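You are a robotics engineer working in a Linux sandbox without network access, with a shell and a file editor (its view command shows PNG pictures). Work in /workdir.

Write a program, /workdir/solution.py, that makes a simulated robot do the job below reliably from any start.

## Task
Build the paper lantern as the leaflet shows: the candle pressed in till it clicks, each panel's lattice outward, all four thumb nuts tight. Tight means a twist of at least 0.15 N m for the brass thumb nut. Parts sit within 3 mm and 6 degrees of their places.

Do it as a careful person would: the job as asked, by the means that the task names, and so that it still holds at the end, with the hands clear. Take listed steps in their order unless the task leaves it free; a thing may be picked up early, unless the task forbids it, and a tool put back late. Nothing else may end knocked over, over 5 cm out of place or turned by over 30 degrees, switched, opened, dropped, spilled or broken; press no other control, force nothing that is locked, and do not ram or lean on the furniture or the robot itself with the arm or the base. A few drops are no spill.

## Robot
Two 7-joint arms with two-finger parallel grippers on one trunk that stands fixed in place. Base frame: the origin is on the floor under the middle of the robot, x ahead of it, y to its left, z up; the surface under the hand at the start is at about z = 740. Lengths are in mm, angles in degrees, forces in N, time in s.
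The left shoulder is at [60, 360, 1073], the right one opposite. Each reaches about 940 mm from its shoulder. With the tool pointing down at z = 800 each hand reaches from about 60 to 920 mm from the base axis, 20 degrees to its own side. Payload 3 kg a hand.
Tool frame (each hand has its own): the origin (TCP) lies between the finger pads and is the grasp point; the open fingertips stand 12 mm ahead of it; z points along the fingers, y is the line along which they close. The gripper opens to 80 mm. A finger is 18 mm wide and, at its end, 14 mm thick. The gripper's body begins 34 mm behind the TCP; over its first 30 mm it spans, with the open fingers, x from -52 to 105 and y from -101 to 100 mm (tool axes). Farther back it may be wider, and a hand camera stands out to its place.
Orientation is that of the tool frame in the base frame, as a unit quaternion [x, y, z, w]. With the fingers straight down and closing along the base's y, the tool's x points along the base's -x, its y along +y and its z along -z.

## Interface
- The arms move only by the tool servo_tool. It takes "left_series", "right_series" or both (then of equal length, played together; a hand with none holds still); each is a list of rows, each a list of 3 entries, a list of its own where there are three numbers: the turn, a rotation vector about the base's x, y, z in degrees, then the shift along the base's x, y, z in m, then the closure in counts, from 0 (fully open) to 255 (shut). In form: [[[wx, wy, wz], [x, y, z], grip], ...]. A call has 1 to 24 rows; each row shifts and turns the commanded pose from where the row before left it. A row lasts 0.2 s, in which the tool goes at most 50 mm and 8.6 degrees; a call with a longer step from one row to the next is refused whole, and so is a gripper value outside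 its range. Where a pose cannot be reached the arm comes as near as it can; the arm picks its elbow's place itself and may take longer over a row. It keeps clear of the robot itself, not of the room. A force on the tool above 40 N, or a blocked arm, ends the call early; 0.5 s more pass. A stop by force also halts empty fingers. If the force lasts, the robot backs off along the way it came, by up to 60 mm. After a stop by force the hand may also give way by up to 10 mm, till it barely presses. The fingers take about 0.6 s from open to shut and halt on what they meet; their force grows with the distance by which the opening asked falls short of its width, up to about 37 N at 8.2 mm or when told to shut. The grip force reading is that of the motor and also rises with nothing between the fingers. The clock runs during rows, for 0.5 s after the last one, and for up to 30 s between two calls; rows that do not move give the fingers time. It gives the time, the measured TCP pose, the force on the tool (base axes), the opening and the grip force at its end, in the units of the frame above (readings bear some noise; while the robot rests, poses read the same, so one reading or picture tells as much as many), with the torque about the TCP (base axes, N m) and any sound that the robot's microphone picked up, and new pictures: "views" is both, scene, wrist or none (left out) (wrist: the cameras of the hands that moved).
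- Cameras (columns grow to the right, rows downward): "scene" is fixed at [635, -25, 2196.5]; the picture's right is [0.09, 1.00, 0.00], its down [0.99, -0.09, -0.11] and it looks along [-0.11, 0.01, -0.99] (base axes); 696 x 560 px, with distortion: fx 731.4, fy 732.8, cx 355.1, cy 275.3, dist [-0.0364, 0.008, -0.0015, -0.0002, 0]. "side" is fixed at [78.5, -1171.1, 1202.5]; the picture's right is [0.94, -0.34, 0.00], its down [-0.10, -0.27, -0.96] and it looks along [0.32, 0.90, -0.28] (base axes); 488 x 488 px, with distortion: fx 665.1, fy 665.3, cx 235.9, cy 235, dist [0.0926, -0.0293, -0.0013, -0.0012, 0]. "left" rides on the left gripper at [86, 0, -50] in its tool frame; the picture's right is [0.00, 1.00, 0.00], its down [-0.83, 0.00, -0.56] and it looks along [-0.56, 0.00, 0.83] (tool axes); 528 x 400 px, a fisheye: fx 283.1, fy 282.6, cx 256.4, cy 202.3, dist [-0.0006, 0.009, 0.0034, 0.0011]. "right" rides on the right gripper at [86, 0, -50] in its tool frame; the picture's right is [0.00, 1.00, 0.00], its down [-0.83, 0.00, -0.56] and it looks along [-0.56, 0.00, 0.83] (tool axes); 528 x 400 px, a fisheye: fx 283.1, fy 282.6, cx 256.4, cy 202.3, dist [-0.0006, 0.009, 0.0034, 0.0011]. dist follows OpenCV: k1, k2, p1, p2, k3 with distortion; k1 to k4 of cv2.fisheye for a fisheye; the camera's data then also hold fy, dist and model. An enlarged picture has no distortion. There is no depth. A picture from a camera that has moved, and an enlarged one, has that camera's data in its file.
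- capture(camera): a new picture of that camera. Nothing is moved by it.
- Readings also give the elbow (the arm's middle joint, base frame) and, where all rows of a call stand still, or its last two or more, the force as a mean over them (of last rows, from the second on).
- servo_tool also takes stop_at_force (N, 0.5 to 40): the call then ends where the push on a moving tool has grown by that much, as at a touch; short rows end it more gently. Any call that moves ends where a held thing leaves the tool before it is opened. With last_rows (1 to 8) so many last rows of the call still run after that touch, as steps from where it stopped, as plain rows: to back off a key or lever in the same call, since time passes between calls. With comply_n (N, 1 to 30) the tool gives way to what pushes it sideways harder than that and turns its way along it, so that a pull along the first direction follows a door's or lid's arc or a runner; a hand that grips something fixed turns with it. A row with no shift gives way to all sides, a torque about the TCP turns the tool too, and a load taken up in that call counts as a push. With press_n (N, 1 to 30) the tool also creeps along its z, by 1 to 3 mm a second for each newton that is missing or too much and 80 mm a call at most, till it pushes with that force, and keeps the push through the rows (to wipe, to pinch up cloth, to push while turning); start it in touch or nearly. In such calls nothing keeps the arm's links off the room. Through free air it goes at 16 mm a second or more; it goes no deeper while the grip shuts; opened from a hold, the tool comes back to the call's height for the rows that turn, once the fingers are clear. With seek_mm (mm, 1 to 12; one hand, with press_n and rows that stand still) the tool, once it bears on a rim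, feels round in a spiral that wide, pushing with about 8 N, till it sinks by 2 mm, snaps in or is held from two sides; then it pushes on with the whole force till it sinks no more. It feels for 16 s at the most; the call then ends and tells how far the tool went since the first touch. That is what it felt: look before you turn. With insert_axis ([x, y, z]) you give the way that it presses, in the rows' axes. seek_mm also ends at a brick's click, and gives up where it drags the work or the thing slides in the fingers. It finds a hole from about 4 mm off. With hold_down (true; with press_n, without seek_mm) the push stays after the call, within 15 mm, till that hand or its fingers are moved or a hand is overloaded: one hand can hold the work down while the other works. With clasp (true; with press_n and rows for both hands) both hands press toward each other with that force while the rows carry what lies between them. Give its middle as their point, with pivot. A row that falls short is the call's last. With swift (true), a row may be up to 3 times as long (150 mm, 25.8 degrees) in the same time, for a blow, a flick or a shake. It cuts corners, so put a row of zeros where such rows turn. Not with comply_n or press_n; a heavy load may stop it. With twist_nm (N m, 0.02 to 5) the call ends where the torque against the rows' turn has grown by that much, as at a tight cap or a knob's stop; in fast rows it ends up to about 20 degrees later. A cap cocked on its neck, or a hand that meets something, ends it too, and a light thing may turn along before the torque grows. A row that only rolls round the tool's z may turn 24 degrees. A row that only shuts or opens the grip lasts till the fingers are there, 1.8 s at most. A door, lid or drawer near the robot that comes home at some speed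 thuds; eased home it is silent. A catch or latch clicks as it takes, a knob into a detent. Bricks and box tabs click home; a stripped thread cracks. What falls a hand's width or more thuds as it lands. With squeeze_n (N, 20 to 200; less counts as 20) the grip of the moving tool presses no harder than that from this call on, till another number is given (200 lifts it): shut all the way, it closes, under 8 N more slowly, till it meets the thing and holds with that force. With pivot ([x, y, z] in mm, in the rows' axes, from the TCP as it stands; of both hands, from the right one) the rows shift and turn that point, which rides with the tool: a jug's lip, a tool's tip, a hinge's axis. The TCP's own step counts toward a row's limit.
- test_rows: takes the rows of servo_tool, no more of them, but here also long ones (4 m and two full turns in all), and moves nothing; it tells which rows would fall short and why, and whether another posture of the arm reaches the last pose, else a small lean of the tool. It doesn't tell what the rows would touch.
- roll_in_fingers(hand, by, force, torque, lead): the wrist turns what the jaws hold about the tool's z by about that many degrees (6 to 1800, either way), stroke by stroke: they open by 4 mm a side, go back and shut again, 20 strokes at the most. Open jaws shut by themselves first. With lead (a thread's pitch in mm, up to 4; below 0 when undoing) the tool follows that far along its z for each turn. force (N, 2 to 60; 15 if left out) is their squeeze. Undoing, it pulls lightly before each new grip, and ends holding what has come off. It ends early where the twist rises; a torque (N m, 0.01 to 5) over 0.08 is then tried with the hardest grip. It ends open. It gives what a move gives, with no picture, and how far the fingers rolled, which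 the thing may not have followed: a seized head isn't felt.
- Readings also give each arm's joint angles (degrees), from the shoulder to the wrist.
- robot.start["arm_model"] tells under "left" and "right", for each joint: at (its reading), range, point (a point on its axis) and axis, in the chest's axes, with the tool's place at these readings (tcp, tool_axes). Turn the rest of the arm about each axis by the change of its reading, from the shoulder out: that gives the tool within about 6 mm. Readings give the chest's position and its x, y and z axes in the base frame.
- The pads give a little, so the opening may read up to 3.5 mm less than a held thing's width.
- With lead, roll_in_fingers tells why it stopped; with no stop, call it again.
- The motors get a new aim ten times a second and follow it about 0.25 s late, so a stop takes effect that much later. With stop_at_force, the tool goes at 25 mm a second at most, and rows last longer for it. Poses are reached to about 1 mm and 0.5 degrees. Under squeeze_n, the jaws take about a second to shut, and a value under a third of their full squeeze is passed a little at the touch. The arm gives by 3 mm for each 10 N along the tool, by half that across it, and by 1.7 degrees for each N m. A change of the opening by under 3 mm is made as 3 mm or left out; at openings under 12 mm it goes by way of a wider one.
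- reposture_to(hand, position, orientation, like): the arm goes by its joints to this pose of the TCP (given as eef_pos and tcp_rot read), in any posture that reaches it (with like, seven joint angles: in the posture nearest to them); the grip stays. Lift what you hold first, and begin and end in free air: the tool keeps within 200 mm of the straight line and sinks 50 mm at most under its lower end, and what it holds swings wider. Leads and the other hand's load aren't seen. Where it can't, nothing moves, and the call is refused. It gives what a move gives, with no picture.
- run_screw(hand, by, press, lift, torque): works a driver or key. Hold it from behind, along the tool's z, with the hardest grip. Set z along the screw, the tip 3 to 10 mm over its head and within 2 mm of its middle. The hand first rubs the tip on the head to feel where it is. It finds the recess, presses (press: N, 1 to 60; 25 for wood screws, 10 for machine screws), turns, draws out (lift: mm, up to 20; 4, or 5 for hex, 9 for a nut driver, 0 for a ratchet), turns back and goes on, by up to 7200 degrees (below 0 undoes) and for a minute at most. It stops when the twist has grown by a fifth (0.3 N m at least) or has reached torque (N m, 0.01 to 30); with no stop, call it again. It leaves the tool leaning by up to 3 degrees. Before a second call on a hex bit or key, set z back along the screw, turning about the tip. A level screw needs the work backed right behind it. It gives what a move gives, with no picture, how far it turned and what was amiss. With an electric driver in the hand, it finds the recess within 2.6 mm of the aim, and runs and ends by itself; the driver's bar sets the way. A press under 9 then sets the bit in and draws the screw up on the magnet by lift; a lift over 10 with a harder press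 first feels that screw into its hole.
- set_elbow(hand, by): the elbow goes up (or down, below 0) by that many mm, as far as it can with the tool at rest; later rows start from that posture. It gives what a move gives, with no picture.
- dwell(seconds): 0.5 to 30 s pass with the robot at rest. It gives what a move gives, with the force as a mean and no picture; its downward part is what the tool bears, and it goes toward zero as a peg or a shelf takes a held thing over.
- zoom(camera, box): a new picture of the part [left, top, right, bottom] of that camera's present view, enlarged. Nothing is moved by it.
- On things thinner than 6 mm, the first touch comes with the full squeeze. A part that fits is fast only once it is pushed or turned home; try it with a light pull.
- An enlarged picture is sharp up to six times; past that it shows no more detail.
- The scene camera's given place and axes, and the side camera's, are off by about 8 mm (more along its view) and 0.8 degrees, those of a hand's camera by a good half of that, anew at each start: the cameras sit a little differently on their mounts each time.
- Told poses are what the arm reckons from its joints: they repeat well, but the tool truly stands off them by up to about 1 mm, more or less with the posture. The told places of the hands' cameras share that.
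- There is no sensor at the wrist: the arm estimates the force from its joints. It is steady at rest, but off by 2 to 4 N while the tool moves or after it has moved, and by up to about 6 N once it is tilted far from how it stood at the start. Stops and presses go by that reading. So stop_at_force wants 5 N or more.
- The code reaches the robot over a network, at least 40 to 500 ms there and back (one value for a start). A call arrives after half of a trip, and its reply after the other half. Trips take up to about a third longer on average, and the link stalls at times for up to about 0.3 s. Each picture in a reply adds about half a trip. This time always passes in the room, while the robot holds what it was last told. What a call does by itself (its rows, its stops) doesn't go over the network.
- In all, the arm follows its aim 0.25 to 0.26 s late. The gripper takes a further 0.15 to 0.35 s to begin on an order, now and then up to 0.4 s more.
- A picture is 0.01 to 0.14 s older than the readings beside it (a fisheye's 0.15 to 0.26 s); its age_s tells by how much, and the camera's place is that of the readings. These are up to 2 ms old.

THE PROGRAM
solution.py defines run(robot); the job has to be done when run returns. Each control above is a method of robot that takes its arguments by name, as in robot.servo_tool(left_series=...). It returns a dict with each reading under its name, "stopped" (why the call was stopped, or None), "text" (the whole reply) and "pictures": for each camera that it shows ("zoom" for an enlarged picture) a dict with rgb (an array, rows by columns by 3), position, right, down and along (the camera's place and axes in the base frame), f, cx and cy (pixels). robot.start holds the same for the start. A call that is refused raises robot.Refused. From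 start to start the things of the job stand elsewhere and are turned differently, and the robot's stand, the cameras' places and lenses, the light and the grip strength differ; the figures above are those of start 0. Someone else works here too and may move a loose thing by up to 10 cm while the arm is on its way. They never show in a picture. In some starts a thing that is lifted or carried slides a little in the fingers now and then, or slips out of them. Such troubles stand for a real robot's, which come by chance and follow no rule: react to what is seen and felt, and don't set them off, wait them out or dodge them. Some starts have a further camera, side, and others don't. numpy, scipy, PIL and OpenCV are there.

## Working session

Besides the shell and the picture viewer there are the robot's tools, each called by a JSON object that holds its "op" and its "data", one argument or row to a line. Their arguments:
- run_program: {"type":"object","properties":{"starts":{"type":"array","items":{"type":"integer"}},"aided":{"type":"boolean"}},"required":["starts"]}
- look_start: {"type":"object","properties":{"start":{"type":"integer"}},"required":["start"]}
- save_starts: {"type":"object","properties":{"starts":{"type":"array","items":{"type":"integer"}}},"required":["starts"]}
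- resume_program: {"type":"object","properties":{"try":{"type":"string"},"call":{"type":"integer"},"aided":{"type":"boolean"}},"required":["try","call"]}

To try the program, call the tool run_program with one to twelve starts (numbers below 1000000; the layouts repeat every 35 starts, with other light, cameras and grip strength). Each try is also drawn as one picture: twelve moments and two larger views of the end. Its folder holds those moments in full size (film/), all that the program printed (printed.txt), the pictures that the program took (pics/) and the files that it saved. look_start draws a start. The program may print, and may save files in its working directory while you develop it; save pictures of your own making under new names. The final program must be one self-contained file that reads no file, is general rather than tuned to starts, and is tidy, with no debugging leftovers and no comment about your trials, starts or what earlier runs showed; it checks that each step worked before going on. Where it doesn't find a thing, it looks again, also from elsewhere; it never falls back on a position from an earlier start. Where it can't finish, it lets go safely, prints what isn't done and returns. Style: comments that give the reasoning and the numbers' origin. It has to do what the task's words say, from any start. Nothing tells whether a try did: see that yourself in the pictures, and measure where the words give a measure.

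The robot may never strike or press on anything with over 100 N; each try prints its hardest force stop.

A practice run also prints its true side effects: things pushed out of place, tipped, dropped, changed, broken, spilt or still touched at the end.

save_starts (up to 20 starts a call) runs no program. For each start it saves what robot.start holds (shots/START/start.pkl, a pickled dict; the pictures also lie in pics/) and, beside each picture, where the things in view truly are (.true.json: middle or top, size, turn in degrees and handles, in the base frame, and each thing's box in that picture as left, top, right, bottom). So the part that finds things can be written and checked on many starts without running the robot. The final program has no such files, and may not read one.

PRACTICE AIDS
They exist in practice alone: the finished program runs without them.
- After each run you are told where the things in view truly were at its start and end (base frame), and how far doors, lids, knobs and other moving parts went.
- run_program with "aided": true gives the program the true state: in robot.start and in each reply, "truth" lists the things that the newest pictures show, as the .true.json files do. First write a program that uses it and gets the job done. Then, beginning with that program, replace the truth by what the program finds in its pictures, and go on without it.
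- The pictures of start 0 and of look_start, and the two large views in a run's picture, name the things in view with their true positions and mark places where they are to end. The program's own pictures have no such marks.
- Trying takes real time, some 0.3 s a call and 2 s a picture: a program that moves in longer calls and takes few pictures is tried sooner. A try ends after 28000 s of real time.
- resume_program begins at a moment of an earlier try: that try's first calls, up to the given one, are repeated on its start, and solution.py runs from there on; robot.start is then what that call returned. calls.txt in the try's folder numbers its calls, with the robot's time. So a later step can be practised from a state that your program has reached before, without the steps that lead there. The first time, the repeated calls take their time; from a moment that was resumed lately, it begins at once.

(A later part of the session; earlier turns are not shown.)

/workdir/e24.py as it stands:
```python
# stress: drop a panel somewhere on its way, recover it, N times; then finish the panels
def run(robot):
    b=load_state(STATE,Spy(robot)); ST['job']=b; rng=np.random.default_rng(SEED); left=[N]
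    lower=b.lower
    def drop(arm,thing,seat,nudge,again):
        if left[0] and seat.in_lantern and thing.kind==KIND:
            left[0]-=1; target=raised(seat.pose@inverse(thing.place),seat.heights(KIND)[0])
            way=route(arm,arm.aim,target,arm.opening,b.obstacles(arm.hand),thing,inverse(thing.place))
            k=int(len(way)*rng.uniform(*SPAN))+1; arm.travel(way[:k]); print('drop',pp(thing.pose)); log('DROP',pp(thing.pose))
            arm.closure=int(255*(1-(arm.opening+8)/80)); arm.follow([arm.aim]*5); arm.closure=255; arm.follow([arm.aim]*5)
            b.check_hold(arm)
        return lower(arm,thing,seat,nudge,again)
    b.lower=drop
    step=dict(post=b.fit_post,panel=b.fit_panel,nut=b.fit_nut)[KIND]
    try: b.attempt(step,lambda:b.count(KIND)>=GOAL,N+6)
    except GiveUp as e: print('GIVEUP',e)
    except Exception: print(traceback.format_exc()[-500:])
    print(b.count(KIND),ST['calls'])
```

```bash
cd /workdir && sed -n 330,655p src/g_job.py
```

```text
        self.check_hold(arm)
        fit(self.views_of_load(arm, panel), [(panel, (8, 0.7, 0.3, 0.4, 0.2, 0.1))], self.things, 12)

    def has_shifted(self, panel):
        """In the fingers, by more than its gauging errs."""
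        planned, gauged = self.grip.place, inverse(panel.place)
        return abs(turn_between(planned, gauged)[1]) > 1.5 or abs(gauged[2, 3] - planned[2, 3]) > 2.5

    def lower(self, arm, thing, seat, nudge, again):
        """One go at setting the held part into its seat; tells whether it is in."""
        kind, heights = thing.kind, seat.heights(thing.kind)
        if kind == "panel" or (again and (seat.pose @ inverse(thing.place) @ MOUNT)[2, 2] > -0.35):
            self.show_to_camera(arm, thing, seat)
        if kind == "panel" and self.has_shifted(thing):
            self.square_up(arm, thing)
            self.show_to_camera(arm, thing, seat)
        target = seat.pose @ inverse(thing.place)
        self.go(arm, raised(target, heights[0]))
        for height in heights:
            if height != heights[0] and arm.sink_to(raised(target, height), 6) > 3:
                break
            if seat.holder is not None:
                held, there = self.line_up(arm, thing, seat)
                if not (held and there):
                    arm.travel(line(arm.aim, raised(arm.aim, heights[0] - height), 8))
                    if not there:
                        self.find_again(arm, seat.holder)
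                    elif kind != "panel" and not self.gauge_load(arm, thing):
                        raise Setback(f"the {kind} is not seen in the fingers")
                    return False
            target = self.aimed(seat) @ pose(*nudge) @ inverse(thing.place)
            arm.steer_to(raised(target, height), thing.place[:3, 3], 0.35 if seat.holder and height == heights[-1] else 1.2)
        else:
            if self.push_home(arm, thing, seat, target) and arm.reply["stopped"] and self.holds(arm):
                return True
        self.check_hold(arm)
        blocked = "forearm" in (arm.reply["stopped"] or "")
        arm.travel(line(arm.aim, raised(arm.aim, target[2, 3] + heights[0] - arm.hand.pose[2, 3]), 8))
        if blocked:
            raise Regrip(f"the {arm.name} forearm has no room at the {kind}'s place")
        return False

    def push_home(self, arm, thing, seat, target):
        """Lowers a part that has been lined up till it bears; tells whether it is in its seat then."""
        kind = thing.kind

        def left(force=6):
            return arm.sink_to(raised(target, -5), force) - 5

        gap = left()
        if not seat.in_lantern:
            return gap < 6
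        if kind == "candle" and gap > NEARLY_HOME[kind] and not arm.clicked:
            gap = left(16)   # its chamfer guides it in; if it has only slid in the fingers, this may click it in
        elif 4 < gap < ENTERED.get(kind, 0):   # but it rubs
            gap = left(10)
        if kind == "candle" and arm.clicked:
            return True
        if kind in ON_THE_RIM and ON_THE_RIM[kind][0] < gap < ON_THE_RIM[kind][1] and self.holds(arm):
            gap = self.feel_around(arm, thing, left)
        return gap < NEARLY_HOME[kind]

    def feel_around(self, arm, thing, left):
        """Tries a part all round, in steps so small that they do no harm if it has entered after all."""
        start, axes = arm.aim, pose(yaw=tool_yaw(arm.aim))[:3, :2]
        for step in ((-1.5, 0), (1.5, 0), (0, 1.5), (0, -1.5), (0, 0)):
            arm.travel([raised(arm.aim, 2.5), raised(pose(*axes @ step) @ start, 2.5)])
            gap = left(12 if thing.kind == "candle" else 6)
            if gap < ON_THE_RIM[thing.kind][0]:
                break
        return gap

    def holds(self, arm):
        """A post that has slid may hang by its stud."""
        least = 2.5 if self.load(arm).kind == "post" else self.grip.width - 3.5
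        return arm.opening > least and "left the tool" not in (arm.reply["stopped"] or "")

    def check_hold(self, arm):
        thing = self.load(arm)
        if thing is not None and not self.holds(arm):
            raise Lost(f"the {thing.kind} has slipped from the fingers")

    def put(self, arm, thing, seat):
        """Sets the held part into its seat, or else back where it came from."""
        for goal in (seat, self.origin):
            for count, nudge in enumerate(NUDGES):
                try:
                    done = self.lower(arm, thing, goal, nudge, count > 0)
                except Lost:
                    raise
                except Setback as setback:
                    self.check_hold(arm)
                    print("Setback:", setback)
                    self.rise_clear(arm)
                    if isinstance(setback, Regrip) and goal is not self.origin:
                        break
                    continue
                if done and goal is seat:
                    return
                if done:
                    self.release(arm, thing, goal)
                    raise Misfit(f"the {thing.kind} doesn't go into its place")
        raise GiveUp(f"the {thing.kind} goes neither into its place nor back")

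    def release(self, arm, thing, seat):
        thing.sit(seat)
        arm.open_to(self.grip.opening)
        self.rise(arm, HOVER[thing.kind])

    def rise_clear(self, arm):
        """Straight up, till the hand and what it holds are over everything."""
        load = self.load(arm)
        lowest = arm.aim[2, 3] - 35 if load is None else load.corners()[:, 2].min()
        if lowest < CLEAR_HEIGHT - 5:
            self.rise(arm, CLEAR_HEIGHT - lowest)

    def rise(self, arm, height):
        arm.travel([arm.pulled_in(T) for T in line(arm.aim, raised(arm.aim, height), 15)])

    def carry(self, things, choices, seats):
        arm, thing, seat = self.take(things, choices, seats)
        self.put(arm, thing, seat)
        self.release(arm, thing, seat)
        return arm, thing, seat

    # ---- Making room

    def clearance(self, without):
        """From each cell to the table's edge or to the nearest clutter, low thing and tall thing."""
        gaps = {True: [], False: []}
        for thing in self.others(without):
            gaps[bool(thing.corners()[:, 2].max() > TABLE + 50)].append(self.gap_to(thing))
        far = [np.full(GRID.shape[:2], 999.0)]
        return (ndimage.distance_transform_edt(self.table) * CELL,
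                np.min(gaps[False] + far, 0), np.min(gaps[True] + far, 0))

    def free_spots(self, arm, thing):
        """Places on the table in easy reach and clear of the work spot, with their costs, from near to far."""
        edge, low, tall = self.clearance(thing)
        size = np.linalg.norm(np.ptp(thing.corners()[:, :2], axis=0)) / 2
        reach = np.linalg.norm(GRID - arm.shoulder[:2], axis=-1)
        fine = ((np.minimum(edge, low) > max(70, size + 15)) & (tall > 110) & (reach > 380) & (reach < 640)
                & ~cells_near(self.work_spot[:2, 3], 240))
        costs = np.where(fine, np.linalg.norm(GRID - thing.pose[:2, 3], axis=-1) / 300 + 60 / (1 + low) + 200 / (1 + tall), np.inf)
        while costs.min() < np.inf:
            cell = np.unravel_index(costs.argmin(), costs.shape)
            yield pose(*GRID[cell], TABLE), costs[cell]
            costs[cells_near(GRID[cell], 70)] = np.inf

    def free_seats(self, arm, thing, next_grips):
        """Places where one of these grips has room; a fallen part is to lie there as it does now."""
        obstacles, seats = self.obstacles(thing), []
        rests = [pose(pitch=90) @ pose(yaw=yaw) for yaw in (0, 90, 180, 270)] + RESTING[thing.kind] * (thing.kind != "post")
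        model = Thing(thing.kind, max(rests, key=lambda T: T[2, :3] @ thing.pose[2, :3]))
        model.settle()
        rest = pose(*-model.middle()[:2], -TABLE) @ model.place
        for spot, cost in self.free_spots(arm, thing):
            yaw = arm.heading(spot) + (yaw_of(thing.pose) - arm.heading(thing.pose) if tilt_of(rest) == 0 else 0)
            places = [spot @ pose(yaw=yaw + turn) @ rest for turn in (-90, 0, 90, 180)]
            seats += [Seat(place, cost=cost) for place in places
                      if any(column_room(arm, place @ grip.place, grip.opening, obstacles) > 1.5 for grip in next_grips)]
            if len(seats) >= (16 if tilt_of(rest) == 0 else 6):
                break
        return seats

    def tilted_seats(self, arm, thing):
        return [TiltedSeat(spot @ tool(0, 0, 0, arm.heading(spot) + turn, lean), cost=cost)
                for spot, cost in islice(self.free_spots(arm, thing), 5) for turn in range(0, 360, 45) for lean in TIPPING]

    @contextmanager
    def at_full_stretch(self):
        """What is out of easy reach is fetched with the arm all but straight."""
        for arm in self.arms:
            arm.longest = FULL_STRETCH
        try:
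            yield
        finally:
            for arm in self.arms:
                arm.longest = EASY_STRETCH

    def move_aside(self, things, next_grips=None):
        """Takes one of these parts, which all lie alike, to where it can be taken with one of these
        grips, or else with one for fitting it."""
        thing = things[0]
        fallen = thing.kind == "nut" and tilt_of(thing.pose) > 45
        choices = grips_as_it_lies(thing, both_ways(15, 30)) if fallen else ANY_GRIPS[thing.kind]
        seats = partial(self.free_seats, next_grips=next_grips or GRIPS[thing.kind])
        try:
            self.carry(things, choices, seats)
        except NoWay:
            with self.at_full_stretch():
                self.carry(things, with_off_centre(choices), seats)

    def tip_up(self, nut):
        """Turns a fallen nut by most of a quarter turn toward upright, and lets it drop the rest.
        One on its side has to be taken from its closed end for that."""
        choices = [grip for grip in grips_as_it_lies(nut, TIPPING) if tilt_of(nut.pose) > 135 or grip.place[2, 2] < 0]
        try:
            self.carry([nut], choices, self.tilted_seats)
            self.miss(nut)
        except NoWay:
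            self.move_aside([nut], choices)

    def access(self, thing):
        """The most room that any grip on the candle or a nut will have when its turn comes."""
        staying = ("post stand", "panel stand") + (("post", "panel", "frame") if thing.kind == "candle" else ())
        obstacles = self.surfaces([other for other in self.things if other.kind in staying])
        arm = self.nearest_arm(thing.pose)
        with self.at_full_stretch():
            return max(column_room(arm, thing.pose @ grip.start, grip.opening, obstacles)
                       for grip in with_off_centre(ANY_GRIPS[thing.kind]))

    def rake(self, nut, post):
        """A nut far off beside something tall leaves the hand no room to lean. It is drawn 50 mm nearer
        with a post, whose slant of 40 degrees keeps it from tipping. The post's tip stays 3 mm over
        the table, and is 34 mm from the nut's middle when they meet."""
        heading, around, seats = self.nearest_arm(nut.pose).heading(nut.pose), self.obstacles(nut), []
        for turn in both_ways(12, 24, 36):
            track = pose(*nut.pose[:2, 3], TABLE, heading + turn)
            gap = cdist([apply(track, (x, 0, 0))[:2] for x in range(-50, 45, 5)], around[:, :2]).min() - 16
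            seats += [Seat(track @ pose(44, 0, 7, pitch=-40) @ pose(z=TENON, yaw=yaw), cost=15 / (1 + gap))
                      for yaw in (0, 90, 180, 270) if gap > 0]
        arm, _, seat = self.take([post], GRIPS["post"], lambda *_: seats)
        self.go(arm, raised(seat.pose @ inverse(post.place), 44))
        self.gauge_load(arm, post)
        start, shift = seat.pose @ inverse(post.place), 60 * unit(seat.pose[:3, 2] * (1, 1, 0))
        arm.steer_to(raised(start, 25), post.place[:3, 3], 1.2)
        self.miss(nut)
        if arm.sink_to(start, 6) < 4:
            obstacles, stroke = self.obstacles(post), line(arm.aim, pose(*shift) @ arm.aim, 5)
            arm.follow(list(takewhile(lambda T: room(arm, T, arm.opening, obstacles) > 0, stroke)), stop_at_force=12)
        self.check_hold(arm)
        self.rise_clear(arm)
        self.put(arm, post, self.origin)
        self.release(arm, post, self.origin)

    def make_way(self):
        """Where the post stand keeps the hands off a small part, it is slid aside by one of its
        posts: just once, and by less than the 50 mm that it may end out of place."""
        stand, = self.of_kind("post stand")
        cramped = [thing for thing in self.of_kind("candle") + self.of_kind("nut")
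                   if distance(thing.pose, stand.pose) < 220 and self.access(thing) < 2]
        start, neighbours, best = stand.pose, self.obstacles(stand), (2, None)
        for shift in [start[:3, :2] @ step for step in ((40, 0), (-40, 0), (0, 40), (0, -40))] if cramped else []:
            stand.pose = pose(*shift) @ start
            merit = min([load_room(stand, stand.pose, neighbours)] + [self.access(thing) for thing in cramped])
            best = max(best, (merit, shift), key=lambda entry: entry[0])
        stand.pose = start
        if best[1] is not None and distance(start, stand.home) < 10:
            self.drag(stand, best[1])
        self.way_made = True

    def drag(self, holder, shift):
        """Slides a stand or the lantern over the table by a post or the frame. Held on its trailing
        side it cannot tip over, and a post that is pushed with a pad's face cannot tip in the fingers."""
        options, around = [], self.obstacles(holder)
        for handle in [thing for thing in self.group(holder) if thing.kind in ("post", "frame")]:
            obstacles = self.obstacles(handle)
            for arm, grip in product(self.arms, GRIPS[handle.kind]):
                start = handle.pose @ grip.place
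                least = (column_room(arm, start, grip.opening, obstacles)
                         and column_room(arm, pose(*shift) @ start, grip.opening, around))
                ahead, facing = unit(shift) @ (start - holder.pose)[:3, 3], abs(unit(shift) @ start[:3, 1])
                if least and (ahead < -20 or facing > 0.9):
                    options.append((grip.cost + 5 / (1 + least) + ahead / 60 - 4 * facing
                                    + abs(arm.wrist_turn(start) + 40) / 200, arm, handle, grip))
        if not options:
            raise NoWay(f"no grip slides the {holder.kind} aside")
        _, arm, handle, grip = min(options, key=lambda option: option[0])
        self.use(arm).open_to(grip.opening)
        self.go(arm, arm.pulled_in(raised(handle.pose @ grip.place, HOVER[handle.kind])))
        if not self.measure([arm.zoom(handle.corners(), 14)], handle):
            self.find_again(arm, holder)
            raise Setback(f"the {holder.kind} has been moved")
        self.grasp(arm, handle, grip)
        start = arm.hand.pose
        arm.move(pose(*shift) @ arm.aim, 4, stop_at_force=15)
        holder.pose = pose(*(arm.hand.pose - start)[:2, 3]) @ holder.pose
        arm.open_to(grip.opening)
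        self.rise(arm, HOVER[handle.kind])
        self.find_again(arm, holder)

    def draw_lantern_off(self, thing):
        """Away from a part that has fallen so near to it that the hand has no room, as far as it is free to go."""
        obstacles = self.surfaces([other for other in self.others(self.base) if other is not thing])
        edge, points = ndimage.distance_transform_edt(self.table) * CELL, apply(thing.pose, thing.edge_points)
        near = load_room(self.base, self.base.pose, points)
        options = []
        for heading in range(0, 360, 15) if near < 130 else []:
            for length in range(10, 150, 10):
                shift = pose(yaw=heading)[:3, 0] * length
                place = pose(*shift) @ self.base.pose
                gain = load_room(self.base, place, points) - near
                farther = distance(place, pose(*thing.middle())) > distance(self.base.pose, pose(*thing.middle()))
                if not (farther and gain >= 0 and load_room(self.base, place, obstacles) > 4
                        and edge[cell_at(place[:3, 3])] > 95 and place[0, 3] > 340):
                    break
                options += [(gain - length / 5, shift)] * int(gain > 40)
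        for _, shift in sorted(options, key=lambda option: -option[0])[:8]:
            with suppress(NoWay):
                self.drag(self.base, shift)
                self.miss(thing)
                return
        raise NoWay(f"the {thing.kind} lies where no hand gets at it")

    def choose_work_spot(self, stuck):
        """Where both arms reach all corners of the lantern with upright tools and the hands have
        room beside the stands, near the base and with few small parts in the way. stuck: those
        that can't be moved yet."""
        gaps = [ndimage.distance_transform_edt(self.table) * CELL - 115, GRID[..., 0] - 420]
        gaps += [650 - np.linalg.norm(GRID - arm.shoulder[:2], axis=-1) for arm in self.arms]
        gaps += [self.gap_to(thing) - 170 for thing in self.things if thing.kind in ("post stand", "panel stand", "frame")]
        for nut in self.of_kind("nut"):   # to fetch a far one, the forearm has to lie low
            arm = self.nearest_arm(nut.pose)
            if distance(nut.pose, pose(*arm.shoulder)) > 840:
                gaps.append(np.abs((GRID - arm.shoulder[:2]) @ (arm.outward(nut.pose)[::-1] * [1, -1])) - 200)
        merit = np.minimum(np.min(gaps, 0), 10) - np.linalg.norm(GRID - self.base.pose[:2, 3], axis=-1) / 50
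        for thing in self.of_kind("nut") + self.of_kind("candle"):
            gap = self.gap_to(thing)
            merit -= (gap < 120) * (1000 if thing in stuck else 8) + (gap < 170) * 8
        spot = pose(*GRID[np.unravel_index(merit.argmax(), merit.shape)], TABLE)
        # The last joint lacks a sixth of a full turn. With the base square to the arm that brings
        # the panels, that gap falls between two sides of the lantern.
        heading = self.nearest_arm(self.of_kind("panel stand")[0].pose).heading(spot)
        yaw = yaw_of(self.base.pose)
        return spot @ pose(yaw=yaw + (heading - yaw + 45) % 90 - 45)
```

```bash
cd /workdir && cat src/i_lantern.py
```

```text
# ---------------------------------------------------------------------------------------------
# The leaflet's steps
# ---------------------------------------------------------------------------------------------

CANDLE_SEAT = 32.5   # the cup's floor, over the table
FRAME_SEAT = BASE_TOP + POST_LENGTH
NUT_SEAT = FRAME_SEAT + FRAME_THICKNESS
TIGHT = 0.15         # N m, as the task asks
ROLLED_TIGHT = 0.25  # where rolling is to stop


class Detour(Exception):
    """A part has been moved or turned to where it can be taken; the step begins anew."""


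class Lantern(Scooper):
    def __init__(self, robot):
        super().__init__(robot)
        self.fitted, self.strokes_left = [], 4

    def loose(self, kind):
        return [thing for thing in self.of_kind(kind) if thing not in self.fitted]

    def fit_part(self, things, places):
        """Takes one of these parts to a vacant place; gives the arm, which still holds it, the part and its seat."""
        kind = things[0].kind
        try:
            arm, thing, seat = self.take(things, GRIPS[kind], self.vacant(kind, places, self.base))
        except NoWay:
            self.rearrange(things)
            raise Detour from None
        try:
            self.put(arm, thing, seat)
        except Misfit:
            for post in self.posts_at(seat) if kind != "nut" else []:
                self.straighten(post)
            raise
        return arm, thing, seat

    def straighten(self, post):
        """A post that has been pushed aside can stay wedged in its socket, at a lean of 3 to 5 degrees.
        Fingers that shut on its stud, one way and then across, bring it upright."""
        post.settle()
        arm = self.use(self.nearest_arm(post.pose))
        arm.open_to(40)
        on_stud = [post.pose @ tool(0, 0, POST_LENGTH + 16, yaw) for yaw in (0, 90, 180, 270)]
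        for target in sorted(on_stud, key=lambda T: abs(arm.wrist_turn(T) + 45))[:2]:
            self.go(arm, raised(target, 35))
            arm.steer_to(raised(target, 22), tolerance=0.6)
            arm.sink_to(target, 6)
            arm.open_to(0)
            arm.open_to(40)
            self.rise(arm, 35)

    def rearrange(self, things):
        """Brings one of these parts a step nearer to where and how it can be taken for fitting."""
        kind = things[0].kind
        upright = [thing for thing in things if tilt_of(thing.pose) < 45]
        if (self.count("post") and distance(self.base.pose, self.work_spot) > 40
                and all(thing.holder or distance(thing.pose, self.work_spot) > 190 for thing in things)):
            self.drag(self.base, (self.work_spot - self.base.pose)[:3, 3])
        elif kind in ("post", "panel"):
            for thing in things:   # how they lean is measured anew on the next approach
                thing.settle()
            self.carry(things, GRIPS[kind], lambda arm, thing: [   # nearer to the robot, more grips reach
                seat for seat in self.spare_seats(arm, thing) if seat.pose[0, 3] < thing.pose[0, 3] - 15])
        else:
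            try:
                if kind == "nut" and not upright:
                    self.tip_up(things[0])
                else:
                    self.move_aside(upright or things[:1])
            except NoWay:
                self.draw_lantern_off((upright or things)[0])

    def finish(self, arm, thing, seat):
        """Lets go. A picture, from here or else from another side, then has to show the part in its
        seat, well within the task's 3 mm and 6 degrees. A nut goes where its stud leans."""
        self.release(arm, thing, seat)
        for turn in (None, -60, 40):
            if turn == 40:   # the lantern may have been shifted
                self.find_again(arm, self.base)
            if turn is not None:
                self.go(arm, arm.lookout(thing.middle(), turn, 1020, 120))
            if (self.inspect(arm, thing) and distance(thing.pose, seat.pose) < (5 if thing.kind == "nut" else 2.5)
                    and np.linalg.norm(turn_between(thing.pose, seat.pose)) < 5):
                self.fitted.append(thing)
                return
        self.miss(thing)
        raise Setback(f"the {thing.kind} is not seen in its place")

    def clear_work_spot(self, kinds, radius):
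        """Moves such parts away that lie this near to it; gives one that can't be moved, if any."""
        for thing in self.things:
            if thing.kind in kinds and distance(thing.pose, self.work_spot) < radius + 20 * (thing.kind == "candle"):
                try:
                    self.move_aside([thing])
                except NoWay:
                    return thing
        return None

    def place_base(self):
        """The base is carried to where there is room to build on it."""
        stuck = []
        while not stuck or stuck[-1] is not None:
            self.work_spot = self.choose_work_spot(stuck)
            stuck.append(self.clear_work_spot(("nut", "candle"), 125))
            if stuck[-1] in stuck[:-1]:
                raise Setback("there is no room for the lantern")
        arm, *_ = self.carry([self.base], GRIPS["base"], lambda arm, thing: [Seat(self.work_spot)])
        if not self.inspect(arm, self.base):
            self.find_again(arm, self.base)
        for arm in sorted(self.arms, key=lambda other: other is not arm):
            self.calibrate(self.use(arm))
        self.fitted.append(self.base)
        self.clear_work_spot(("nut",), 175)   # beside the finished lantern the hand would have no room

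    def fit_candle(self):
        candle, = self.of_kind("candle")
        if tilt_of(candle.pose) > 45:
            arm = self.use(self.nearest_arm(candle.pose))
            # From right over its middle both ends are in sight, if the hand leans back; far away,
            # the camera gets there with the hand turned round.
            turns = (0, -90, 80) if distance(candle.pose, pose(*arm.shoulder)) < 700 else (-180, -140, -195)
            turn = self.look_over(arm, candle, wick_turn, [(turn, 975, 0, -15) for turn in turns])
            candle.pose = candle.pose @ pose(z=CANDLE_LENGTH / 2, roll=turn) @ pose(z=-CANDLE_LENGTH / 2)
        if candle.holder is None:
            arm, _, seat = self.fit_part([candle], [pose(z=CANDLE_SEAT, yaw=yaw) for yaw in ALL_ROUND])
            self.release(arm, candle, seat)
        self.press_candle(self.use(self.nearest_arm(candle.pose)), candle)

    def press_candle(self, arm, candle):
        """With the fingertips, which stay apart for the wick, harder each time till it clicks."""
        arm.open_to(10)
        self.go(arm, arm.lookout(candle.middle(), 0, TABLE + CANDLE_SEAT + CANDLE_LENGTH + 50))
        if not self.inspect(arm, candle):
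            self.miss(candle)
            raise Setback("the candle is not seen in its cup")
        if not any(other.clicked for other in self.arms):
            top = apply(candle.pose, (0, 0, CANDLE_LENGTH))
            touch = tool(*top[:2], top[2] + 12, tool_yaw(arm.aim))
            arm.steer_to(raised(touch, 10), tolerance=1)
            for force, slow in ((18, 30), (26, 30), (34, 30), (34, 0)):
                if not arm.clicked:
                    arm.sink_to(raised(touch, -16), force, slow)
            self.rise(arm, 50)
            if not arm.clicked:
                raise Setback("the candle did not click")
        candle.settle()
        self.fitted.append(candle)

    def stand_post_up(self, post):
        try:
            self.carry([post], UPRIGHTING, self.spare_seats)
        except NoWay:
            self.move_aside([post], UPRIGHTING)

    def standing(self, kind, stand_up):
        """The posts or panels that stand ready. One that has fallen is stood up first, as it may lie
        in the way. If it can't be got at, the others go before it, which may make room."""
        ready = [thing for thing in self.loose(kind) if thing.holder]
        for thing in self.loose(kind):
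            if thing not in ready:
                try:
                    stand_up(thing)
                except NoWay:
                    if ready and not thing.aloft:
                        continue
                    self.draw_lantern_off(thing)
                raise Detour
        return ready

    def fit_post(self):
        posts = self.standing("post", self.stand_post_up)
        for nut in self.of_kind("nut") if len(self.loose("post")) == 1 else []:   # with the stand empty, there is most room
            if self.strokes_left and self.access(nut) < 3:
                self.strokes_left -= 1
                with suppress(NoWay):
                    self.rake(nut, *posts)
                    raise Detour
        self.finish(*self.fit_part(posts, SOCKETS))

    def sort_out_panels(self):
        """Sees which face of each panel bears the lattice, from before the stand."""
        stand, *panels = self.group(self.of_kind("panel stand")[0])
        arm = self.use(self.nearest_arm(stand.pose))
        self.go(arm, arm.lookout(stand.middle(), 0, 1050, 240))
        view = arm.zoom(np.concatenate([thing.corners() for thing in panels or [stand]]))
        seen = self.measure([view], stand)
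        # A view is judged with the poses that were measured in it.
        turns = [lattice_turn([view], panel, self.things) if seen else None for panel in panels]
        for panel, turn in zip(panels, turns):
            if turn is None:
                turn = self.look_over(arm, panel, lattice_turn, [(turn, 1020, 200) for turn in (-50, 50, -100)])
            panel.turn_round(turn)
        self.panels_sorted = True

    def fit_panel(self):
        panels = self.standing("panel", self.stand_panel_up)
        if not self.panels_sorted:
            self.sort_out_panels()
        self.finish(*self.fit_part(panels, [pose(yaw=90 * k) @ pose(0, -PITCH, BASE_TOP) for k in range(4)]))

    def fit_frame(self):
        self.finish(*self.fit_part(self.loose("frame"), [pose(z=FRAME_SEAT, yaw=90 * k) for k in range(4)]))

    def fit_nut(self):
        """A nut that has caught its thread is never lifted again: it would pull the post out."""
        if not self.loose("nut"):
            self.overview = self.look_around()
            self.add(Thing("nut", pose(z=TABLE)))
        nut = next((nut for nut in self.loose("nut") if nut.holder is self.base), None)
        if nut is None:
            places = [pose(PITCH * i, PITCH * j, NUT_SEAT, yaw) for i, j in CORNERS for yaw in (0, 120, 240)]
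            arm, nut, seat = self.fit_part(self.loose("nut"), places)
            nut.sit(seat)
        else:
            arm, seat = self.use(self.nearest_arm(nut.pose)), Seat(nut.home, self.base)
            over = tool(*nut.pose[:2, 3], TABLE + NUT_SEAT + 40, arm.heading(nut.pose))
            arm.open_to(40)
            self.go(arm, over)
            arm.sink_to(raised(over, -20), 6)
        self.tighten(arm, nut)
        self.finish(arm, nut, seat)

    def tighten(self, arm, nut):
        """The nut stands five turns over the frame, and the fingers slip a little as they roll it.
        Rolling doesn't feel a nut that is tight already, so the twist is measured whenever it may be."""
        for turns in range(2, 16, 2):
            stopped = arm.roll(720, ROLLED_TIGHT)
            if "nothing" in stopped:
                self.miss(nut)
                raise Lost("the nut has left its stud")
            self.centre_on(arm, nut, max(6.5 - turns, 0))
            if (stopped or turns >= 6) and self.bears_twist(arm, nut):
                return
        raise Setback("the nut doesn't get tight")

    def centre_on(self, arm, nut, height):
        """The hand drifts as it rolls, may shift the lantern, and may end half a turn round. This
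        brings it back over the nut, which should be about that high over the frame, down to where
        the nut will end, and to where the last joint has room for a stroke."""
        frame, = self.of_kind("frame")
        nut.place = raised(pose(*nut.place[:2, 3], NUT_SEAT), height)
        start = self.base.place, nut.place
        unknowns = [(self.base, (1.5, 1.5, 0, 0, 0, 0.3)), (nut, (1, 1, 2, 0, 0, 0))]
        if fit([arm.zoom(nut.corners(), 30)], unknowns, self.things, 5, [nut, frame])[0] < SEEN:
            self.base.place, nut.place = start
        target = tool(*nut.pose[:2, 3], TABLE + NUT_SEAT + 16, arm.heading(nut.pose) + 40 - 45 * arm.side)
        arm.open_to(self.grip.opening)
        arm.travel(arm.across(arm.aim, target, np.zeros(2)))
        arm.steer_to(target, tolerance=0.6)

    def bears_twist(self, arm, nut):
        """Turns the nut on with the hardest grip, under which the pads slip at about 0.3 N m. The
        joints' own friction is taken out by the same turn in the air. A loose nut reads 0.05 N m
        or less; in between, it is tried again."""
        for count in range(4):
            if count:
                self.centre_on(arm, nut, 0)
            in_air = arm.twist_in_steps(7)
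            arm.open_to(0, squeeze_n=200)
            twist = arm.twist_in_steps(11) - in_air
            arm.open_to(self.grip.opening)
            if not 0.06 < twist < TIGHT:
                break
        return twist >= TIGHT

    def build(self):
        self.attempt(self.survey, lambda: self.surveyed, 3)
        self.attempt(self.make_way, lambda: self.way_made, 4)
        for kind, count, step in (("base", 1, self.place_base), ("candle", 1, self.fit_candle),
                                  ("post", 4, self.fit_post), ("panel", 4, self.fit_panel),
                                  ("frame", 1, self.fit_frame), ("nut", 4, self.fit_nut)):
            self.attempt(step, lambda: self.count(kind) == count, 3 * count + 6)

    def count(self, kind):
        return sum(thing.kind == kind for thing in self.fitted)

    def attempt(self, step, done, tries):
        while not done():
            if tries <= 0:
                raise GiveUp("a step failed again and again")
            try:
                self.free_hands()
                step()
            except Detour:
                tries -= 0.25
            except (Setback, self.robot.Refused) as setback:
                print("Setback:", setback)
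                tries -= 1

    def free_hands(self):
        """After a setback: finds what has been dropped, puts back what is held, and rises clear."""
        for arm in self.arms:
            thing = self.load(arm)
            if thing is not None and not self.holds(arm):
                self.miss(thing)
                arm.open_to(self.grip.opening)
            elif thing is not None:
                self.rise_clear(arm)
                self.put(arm, thing, self.origin)
                self.release(arm, thing, self.origin)
            elif arm.closure == 255:
                arm.open_to(min(arm.opening + 14, 80))
            self.rise_clear(arm)
        self.ease_arms()
        for thing in self.missing():
            if not self.look_for(thing):
                raise GiveUp(f"the {thing.kind} that has fallen is not to be seen")
            self.ease_arms()

    def ease_arms(self):
        """While the hands are empty: unwinding an arm takes it high up, and its load with it."""
        for arm in self.arms:
            if arm.wound_up():
                self.park(arm)

    def let_go(self, arm):
        """What is still held is lowered onto a free patch of the table and left there."""
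        thing = self.load(arm)
        if thing is not None and self.holds(arm):
            self.rise_clear(arm)
            edge, low, tall = self.clearance(thing)
            reach = np.linalg.norm(GRID - arm.shoulder[:2], axis=-1)
            merit = np.min([edge, low, tall - 40, reach - 300, 750 - reach], 0)
            self.go(arm, pose(*GRID[np.unravel_index(merit.argmax(), merit.shape)] - thing.middle()[:2]) @ arm.aim)
            arm.sink_to(raised(arm.aim, TABLE - 5 - thing.corners()[:, 2].min()), 6)
            arm.open_to(self.grip.opening)
        if thing is not None:
            thing.hand_to(None)

    def leave(self):
        for arm in self.arms:
            try:
                self.let_go(arm)
                self.rise_clear(arm)
                self.park(arm)
            except (Setback, self.robot.Refused) as setback:
                print("Setback:", setback)

    def report(self):
        missing = [f"{count - self.count(kind)} of {count} {name}" for kind, count, name in
                   (("candle", 1, "candle"), ("post", 4, "posts"), ("panel", 4, "panels"), ("frame", 1, "top frame"),
                    ("nut", 4, "thumb nuts")) if self.count(kind) < count]
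        print("Not done, left to fit: " + ", ".join(missing) if missing else "The lantern is built.")


def run(robot):
    lantern = Lantern(robot)
    try:
        lantern.build()
    except (GiveUp, Setback, robot.Refused) as reason:
        print("Giving up:", reason)
    lantern.leave()
    lantern.report()
```

```bash
cd /workdir && cat sv.py devlayer.py build.py go.sh lg.sh; ls *.py *.sh *.pkl | tr '\n' ' '
```

```text
# offline survey replay helper
from tw import *
import tw,sys,os,re,time
np.set_printoptions(precision=2,suppress=True,linewidth=220)
def pp(T): return '(%.1f %.1f %.1f|%.2f %.2f %.2f)'%(*T[:3,3],*Rotation.from_matrix(T[:3,:3]).as_euler('xyz',degrees=True))
def replay(run,cls=None):
    i=int(run.split('start')[1]); fs=[f for f in sorted(glob.glob(f'runs/{run}/pics/*.png'),key=lambda f:int(f.split('/')[-1].split('_')[0])) if '/000_' not in f][:18]
    if run.startswith('027'): fs[4],fs[5]=fs[5],fs[4]; fs[10],fs[11]=fs[11],fs[10]
    class R: start=pickle.load(open(f'shots/{i%35}/start.pkl','rb'))
    b=(cls or Bench)(R); b.out=[]; b.go=lambda *a:None; b.find_again=lambda a,t: b.out.append('AGAIN '+t.kind)
    def nowhere(t): raise Setback('no '+t.kind)
    b.find_anywhere=nowhere
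    if int(run[:3])<30: b.look_around=lambda: [b.arms[k//2].look() for k in range(4)]
    for a in b.arms:
        a.look=lambda a=a: a.view(loadpic(fs.pop(0))); a.zoom=lambda *x,a=a: a.view(loadpic(fs.pop(0))); a.open_to=lambda w,a=a: setattr(a,'opening',w+.1)
    return b
def load_state(f,cls=None,robot=None):
    D=pickle.load(open(f,'rb'))
    class R: start=pickle.load(open('shots/0/start.pkl','rb'))
    b=(cls or Lantern)(robot or R); T=[]
    for k,p,h,ho,fi in D['things']:
        t=Thing(k,p); t.home=h; T.append(t)
    for t,(k,p,h,ho,fi) in zip(T,D['things']):
        t.holder=None if ho is None else (T[ho] if isinstance(ho,int) else [a.hand for a in b.arms if a.name==ho][0])
        if fi: b.fitted.append(t)
    for t,al in zip(T,D.get('aloft',[])): t.aloft=al
    for t in T:
        if t.holder is None: t.home=t.place
    b.way_made=True; b.things=T; b.base=b.of_kind('base')[0]
    for a,(m,bal,aim,cl,lens) in zip(b.arms,D['arms']):
        a.mount.pose=m; a.balance=bal; a.aim=aim; a.hand.pose=aim; a.closure=cl; a.opening=80*(1-cl/255); a.lens=Lens.__new__(Lens); vars(a.lens).update(lens)
    b.clutter,b.table,b.field,b.work_spot,b.panels_sorted=D['clutter'].astype(float),D['table'],D['field'],D['work'],D['sorted']; b.calibrated=b.surveyed=True
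    h=np.zeros(GRID.shape[:2]); np.maximum.at(h,cell_at(b.clutter),b.clutter[:,2]-740); b.raise_clutter(D['heights']>0 if 'heights' in D else ndimage.binary_opening(ndimage.maximum_filter(h,3)>0,np.ones((10,10))))
    return b
def pics_after(run,call):
    "picture files taken after this call, in order"
    C=[l.split() for l in open(f'runs/{run}/calls.txt')]; C=[int(c[0]) for c in C if c and c[-1] in('capture','zoom')]
    fs=[f for f in sorted(glob.glob(f'runs/{run}/pics/*.png'),key=lambda f:int(f.split('/')[-1].split('_')[0])) if '/000_' not in f]
    return [f for c,f in zip(C[::-1],fs[::-1]) if c>call][::-1]
import time,traceback,functools,pickle,warnings
warnings.simplefilter('ignore')
np.set_printoptions(precision=2,suppress=True,linewidth=250)
LOG=open('log.txt','w',buffering=1); ST=dict(calls=0,t=0,depth=0,n=0,job=None)
def log(*a): print(f"{ST['calls']:4d} {ST['t']:6.0f}"+'  '*ST['depth'],*a,file=LOG)
def pp(T):
    e=Rotation.from_matrix(T[:3,:3]).as_euler('ZYX',degrees=True)
    return '(%.1f %.1f %.1f|%.1f %.1f %.1f)'%(*T[:3,3],*e)
def sh(x):
    if isinstance(x,Seat): return 'seat'+pp(x.pose)
    if isinstance(x,Thing): return x.kind+pp(x.pose)
    if isinstance(x,Arm): return x.name
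    if isinstance(x,Grip): return f'grip{pp(x.place)}c{x.cost:.1f}'
    if isinstance(x,np.ndarray): return pp(x) if x.shape==(4,4) else (str(x) if x.size<17 else '')
    if isinstance(x,tuple): return ' '.join(sh(y) for y in x)
    if isinstance(x,(float,np.floating)): return f'{x:.2f}'
    if isinstance(x,(int,str,bool,np.bool_,np.integer)) or x is None: return str(x)
    return ''
def draw(view,things):
    im=np.clip(view.rgb,0,255).astype(np.uint8)[:,:,::-1].copy()
    for t in things:
        if not len(t.edge_points): continue
        T=t.pose; P=apply(T,t.edge_points); G=t.edge_tangents@T[:3,:3].T
        e=find_edges(view,P,G,things,0.8)
        if e is None: continue
        for (u,v),w in zip(view.project(P[e[0]]),e[4]): cv2.circle(im,(int(round(u)),int(round(v))),0 if view.lens.focal[0]<500 else 1,(255,255,0) if w>0 else (255,0,255),-1)
    return im
def traced(f,name,enter=False):
    @functools.wraps(f)
    def g(*a,**k):
        if enter: log('>',name,*[sh(x) for x in a]); ST['depth']+=1
        try: r=f(*a,**k)
        except Setback as e:
            if not getattr(e,'told',0): log('!!',name,e); e.told=1
            raise
        finally:
            if enter: ST['depth']-=1
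        if not enter or r is not None: log(name,*[sh(x) for x in a if not enter],'=>',sh(r))
        return r
    return g
for c,names in ((Bench,'survey view_fingertips calibrate find_again find_anywhere look_for identify'),(Fitter,'make_way rake square_up drag draw_lantern_off grasp put lower release move_aside tip_up look_over'),(Lantern,'straighten stand_post_up stand_panel_up scoop_up first_shove skim place_base fit_candle press_candle fit_post fit_panel fit_frame fit_nut tighten finish')):
    for n in names.split():
        if hasattr(c,n): setattr(c,n,traced(getattr(c,n),n,True))
for c,names in ((Fitter,'plan line_up gauge_load choose_work_spot feel_around'),(Arm,'sink_to reposture'),(Arm,'twist_in_steps'),(Lantern,'bears_twist')):
    for n in names.split(): setattr(c,n,traced(getattr(c,n),n))
for n in 'groove_turn wick_turn lattice_turn hunt'.split(): globals()[n]=traced(globals()[n],n)
_search=search
def search(views,group,others,where):
    for r in _search(views,group,others,where): log('search',sh(group[0]),f'{r:.2f}'); yield r
_fit=fit
def fit(views,unknowns,things,span,parts=None):
    before=[u[0].pose for u in unknowns]; r=_fit(views,unknowns,things,span,parts)
    P=parts or [u[0] for u in unknowns]; tag=''
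    if r[0]<.7 and r.max()<.9 or r[0]<.55 and P[0].kind!='panel' or ST.get('all'):
        tag=f"f{ST['calls']}_{ST['n']}"; ST['n']+=1; cv2.imwrite(tag+'.jpg',draw(views[-1],list({id(t):t for t in [*P,*things]}.values())))
    log('fit',len(views),' '.join(f'{p.kind}:{s:.2f}' for p,s in zip(P,r) if s>0 or p is P[0]),'|',' '.join(u[0].kind+pp(inverse(b)@u[0].pose) for u,b in list(zip(unknowns,before))[:4]),tag)
    return r
_steer=Arm.steer_to
def steer_to(s,target,point=(0,0,0),tolerance=0.35):
    c=ST['calls']; _steer(s,target,point,tolerance); log('steer',ST['calls']-c,'miss',apply(target,point)-apply(s.hand.pose,point),'lag',s.aim[:3,3]-s.hand.pose[:3,3],'q7',s.reply[s.name+'_joint angles'][6],round(s.wrist_turn(s.aim)),'stretch',round(s.stretch(s.aim)))
Arm.steer_to=steer_to
class Spy:
    def __init__(s,r): s._r=r; s.start=r.start; s.Refused=r.Refused
    def __getattr__(s,n):
        f=getattr(s._r,n)
        def g(**k):
            r=f(**k); ST['calls']+=1; ST['t']=r.get('time_s',ST['t'])
            if n=='test_rows':
                if any('fall short' in key for key in r): log('test_rows',r['text'][:300].replace('\n',' '))
            elif n=='roll_in_fingers': h=k['hand']; log('roll',r['stopped'],r.get('fingers rolled'),r.get('strokes'),r[h+'_eef_pos'],'F',r[h+'_ft_force'],'T',r[h+'_ft_torque'],r.get('heard'))
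            elif (r.get('stopped') and 'stop_at_force' not in k) or r.get('heard'): log('STOP',r.get('stopped'),'heard',r.get('heard'))
            elif r.get('stopped'): h='left' if 'left_series' in k else 'right'; log('touch',r['stopped'][:18],'' if 'changed by as much' in r['stopped'] else r['stopped'],'F',r[h+'_ft_force'],'T',r[h+'_ft_torque'],'o',r[h+'_opening'])
            if 0: h='left' if 'left_series' in k else 'right'; log('shut',r[h+'_opening'],r[h+'_finger_force'])
            return r
        return g
_init=Lantern.__init__
def init(s,r): _init(s,r); ST['job']=s
Lantern.__init__=init
_run=run
def run(robot):
    t=time.time()
    try: _run(Spy(robot))
    except Exception: log(traceback.format_exc()); print(traceback.format_exc()[-600:])
    for th in ST['job'].things: log('end',sh(th))
    for a in ST["job"].arms: log("mount",pp(inverse(MOUNT)@a.mount.pose),"told",pp(inverse(MOUNT)@a.told_mount),"bias",a.bias)
    print(f"real {time.time()-t:.0f}s cpu {time.process_time():.0f}s sim {ST['t']:.0f}s calls {ST['calls']}")

_lf=Bench.look_for
def lf(s,thing):
    dump(s,f"state{ST['calls']}.pkl"); return _lf(s,thing)
Bench.look_for=lf
def dump(s,f):
    D=dict(things=[(t.kind,t.place,t.home,s.things.index(t.holder) if t.holder in s.things else (None if t.holder is None else [a.name for a in s.arms if a.hand is t.holder][0]),t in s.fitted) for t in s.things],aloft=[t.aloft for t in s.things],
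      arms=[(a.mount.pose,a.balance,a.aim,a.closure,vars(a.lens)) for a in s.arms],clutter=s.clutter.astype(np.float32),heights=s.heights.astype(np.float32),table=s.table,field=s.field,work=s.work_spot,sorted=s.panels_sorted,
      grip=s.grip and (s.grip.place,s.grip.width),origin=s.origin and (s.origin.place,s.things.index(s.origin.holder) if s.origin.holder else None))
    pickle.dump(D,open(f,'wb'))
_attempt=Lantern.attempt
def attempt(s,step,done,tries):
    def st():
        if s.surveyed: dump(s,f"step{ST['calls']}.pkl"); log('joints',*[np.round(a.joints).astype(int) for a in s.arms])
        step()
    return _attempt(s,st,done,tries)
Lantern.attempt=attempt
_open=Arm.open_to
def open_to(s,w,**k):
    _open(s,w,**k)
    if w==0: log('shut',s.opening,s.reply[s.name+'_finger_force'])
Arm.open_to=open_to
import sys
from dev import source
s=source()
if len(sys.argv)>1: s+='\n\n'+open('devlayer.py').read()
if len(sys.argv)>2: s+='\n\n'+open(sys.argv[2]).read()
open('solution.py','w').write(s)
#!/bin/bash
# go.sh STATE KIND [N] : resume build that goes on from a saved state till N (4) of KIND are fitted
cat > /tmp/e.py <<X
def run(robot):
    b=load_state('/workdir/runs/$1.pkl',Spy(robot)); ST['job']=b; $4
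    step=dict(post=b.fit_post,panel=b.fit_panel,nut=b.fit_nut,frame=b.fit_frame,candle=b.fit_candle)['$2']
    try: b.attempt(step,lambda:b.count('$2')>=${3:-4},4)
    except Exception: print(traceback.format_exc()[-500:])
    print(b.count('$2'),ST['calls'])
X
cat x_resume.py /tmp/e.py > /tmp/x.py; python3 build.py dev /tmp/x.py
#!/bin/bash
# lg.sh RUN [regex] : compact log
grep -E "${2:-!!|> fit_|plan|identify|> look_for|tip_up|move_aside|stand_|STOP|gauge_load|sink_to|line_up}" runs/$1/log.txt | sed 's/  */ /g' | cut -c1-${3:-170}
build.py cam.py dev.py devlayer.py e1.py e10.py e11.py e12.py e13.py e2.py e20.py e21.py e22.py e23.py e24.py e3.py e30.py e4.py e5.py e6.py e7.py e8.py e9.py ed.py exp.py explib.py final_a.py final_b.py go.sh leaf.pkl lg.sh lib0.py mont.py solution.py st.sh sv.py t1.py t_acc.py t_acs.py t_cal.py t_cal2.py t_cal3.py t_cl.py t_cov.py t_cs.py t_d2.py t_d3.py t_d4.py t_dbg.py t_e.py t_fd.py t_fing.py t_fing2.py t_fl.py t_g128.py t_h.py t_lat.py t_lat2.py t_lat3.py t_lay.py t_leaf.py t_lo.py t_mc.py t_miss.py t_n.py t_nut.py t_p161.py t_pan.py t_plan.py t_reach.py t_srch.py t_st.py t_survey.py t_sv.py t_sym.py t_tips.py t_told.py t_unused.py t_x.py truth.py tw.py x_resume.py x_survey.py x_told.py 
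```

```bash
cd /workdir && head -5 runs/073_start179/calls.txt; sed -n 395,470p runs/073_start179/calls.txt | tr '\n' ';'; echo; ls runs/073_start179/pics | tail -130 | grep png | tr '\n' ' '; echo; ls runs/073_start178/pics | tail -30 | grep png | tr '\n' ' '; cat x_resume.py; cat st.sh
```

```text
1 3.1 s servo_tool
2 5.2 s servo_tool
3 5.5 s capture
4 8.0 s servo_tool
5 8.3 s capture
395 872.2 s zoom;396 875.4 s servo_tool;397 875.8 s zoom;398 880.4 s servo_tool;399 886.1 s servo_tool;400 888.4 s servo_tool;401 890.2 s servo_tool;402 893.1 s servo_tool;403 898.7 s servo_tool;404 904.4 s servo_tool;405 907.0 s servo_tool;406 908.7 s servo_tool;407 910.1 s servo_tool;408 913.3 s servo_tool;409 917.0 s servo_tool;410 922.8 s reposture_to;411 925.0 s servo_tool;412 925.3 s capture;413 928.8 s servo_tool;414 929.1 s capture;415 932.6 s servo_tool;416 932.9 s capture;417 943.6 s servo_tool;418 943.9 s zoom;419 947.2 s servo_tool;420 947.5 s zoom;421 950.8 s servo_tool;422 951.1 s zoom;423 955.2 s servo_tool;424 958.3 s servo_tool;425 960.1 s servo_tool;426 962.8 s servo_tool;427 968.4 s servo_tool;428 974.1 s servo_tool;429 976.7 s servo_tool;430 978.4 s servo_tool;431 979.8 s servo_tool;432 983.1 s servo_tool;433 988.2 s servo_tool;434 995.5 s reposture_to;435 997.9 s servo_tool;436 998.3 s capture;437 1001.7 s servo_tool;438 1002.1 s capture;439 1005.3 s servo_tool;440 1005.6 s capture;441 1017.2 s servo_tool;442 1017.6 s zoom;443 1021.0 s servo_tool;444 1021.4 s zoom;445 1024.8 s servo_tool;446 1025.1 s zoom;447 1029.8 s servo_tool;448 1032.9 s servo_tool;449 1034.5 s servo_tool;450 1037.2 s servo_tool;451 1042.9 s servo_tool;452 1048.5 s servo_tool;453 1051.0 s servo_tool;454 1052.6 s servo_tool;455 1054.1 s servo_tool;456 1057.3 s servo_tool;457 1062.2 s servo_tool;458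 1068.2 s reposture_to;459 1070.6 s servo_tool;460 1071.0 s capture;461 1074.4 s servo_tool;462 1074.7 s capture;463 1078.2 s servo_tool;464 1078.5 s capture;465 1090.7 s servo_tool;466 1091.0 s zoom;467 1094.5 s servo_tool;468 1094.8 s zoom;469 1098.3 s servo_tool;470 1098.6 s zoom;
566_left.png 568_left.png 570_zoom.png 572_zoom.png 574_zoom.png 589_left.png 591_left.png 593_left.png 595_zoom.png 597_zoom.png 599_zoom.png 615_left.png 617_left.png 619_left.png 621_zoom.png 623_zoom.png 625_zoom.png 640_left.png 642_left.png 644_left.png 646_zoom.png 648_zoom.png 650_zoom.png 661_left.png 663_left.png 665_left.png 667_zoom.png 669_zoom.png 671_zoom.png 687_left.png 689_left.png 691_left.png 693_zoom.png 695_zoom.png 697_zoom.png 707_left.png 709_left.png 711_left.png 714_zoom.png 716_zoom.png 718_zoom.png 732_left.png 734_left.png 736_left.png 738_zoom.png 740_zoom.png 742_zoom.png 758_left.png 760_left.png 762_left.png 764_zoom.png 766_zoom.png 768_zoom.png 783_left.png 785_left.png 787_left.png 789_zoom.png 791_zoom.png 793_zoom.png 807_left.png 809_left.png 811_left.png 814_zoom.png 816_zoom.png 818_zoom.png 
443_zoom.png 450_zoom.png 456_zoom.png 463_zoom.png 464_zoom.png 466_zoom.png 469_zoom.png 476_zoom.png 481_zoom.png 493_left.png 495_left.png 497_left.png 499_zoom.png 501_zoom.png 503_zoom.png def load_state(f,robot):
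    D=pickle.load(open(f,'rb')); b=Lantern(robot); T=[]
    for k,p,h,ho,fi in D['things']:
        t=Thing(k,p); t.home=h; T.append(t)
    for t,(k,p,h,ho,fi) in zip(T,D['things']):
        t.holder=None if ho is None else (T[ho] if isinstance(ho,int) else [a.hand for a in b.arms if a.name==ho][0])
        if fi: b.fitted.append(t)
    for t,al in zip(T,D.get('aloft',[])): t.aloft=al
    for t in T:
        if t.holder is None: t.home=t.place
    b.way_made=True; b.things=T; b.base=b.of_kind('base')[0]
    for a,(m,bal,aim,cl,lens) in zip(b.arms,D['arms']):
        a.mount.pose=m; a.balance=bal; a.closure=cl; a.lens=Lens.__new__(Lens); vars(a.lens).update(lens)
    b.clutter,b.table,b.field,b.work_spot,b.panels_sorted=D['clutter'].astype(float),D['table'],D['field'],D['work'],D['sorted']; b.calibrated=b.surveyed=True
    h=np.zeros(GRID.shape[:2]); np.maximum.at(h,cell_at(b.clutter),b.clutter[:,2]-740); b.raise_clutter(D['heights']>0 if 'heights' in D else ndimage.binary_opening(ndimage.maximum_filter(h,3)>0,np.ones((10,10))))
    return b
def truth(robot,cam,name):
    T=robot.capture(camera=cam)['truth']
    if isinstance(T,dict): T=sum(T.values(),[])
    return [t for t in T if name in t['name']]
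#!/bin/bash
# st.sh STATE KIND N GOAL SEED [lo hi]
(echo "STATE='/workdir/runs/$1.pkl'; KIND='$2'; N=$3; GOAL=$4; SEED=$5; SPAN=(${6:-0.2},${7:-0.95})"; cat x_resume.py e24.py) > /tmp/x.py; python3 build.py dev /tmp/x.py
```

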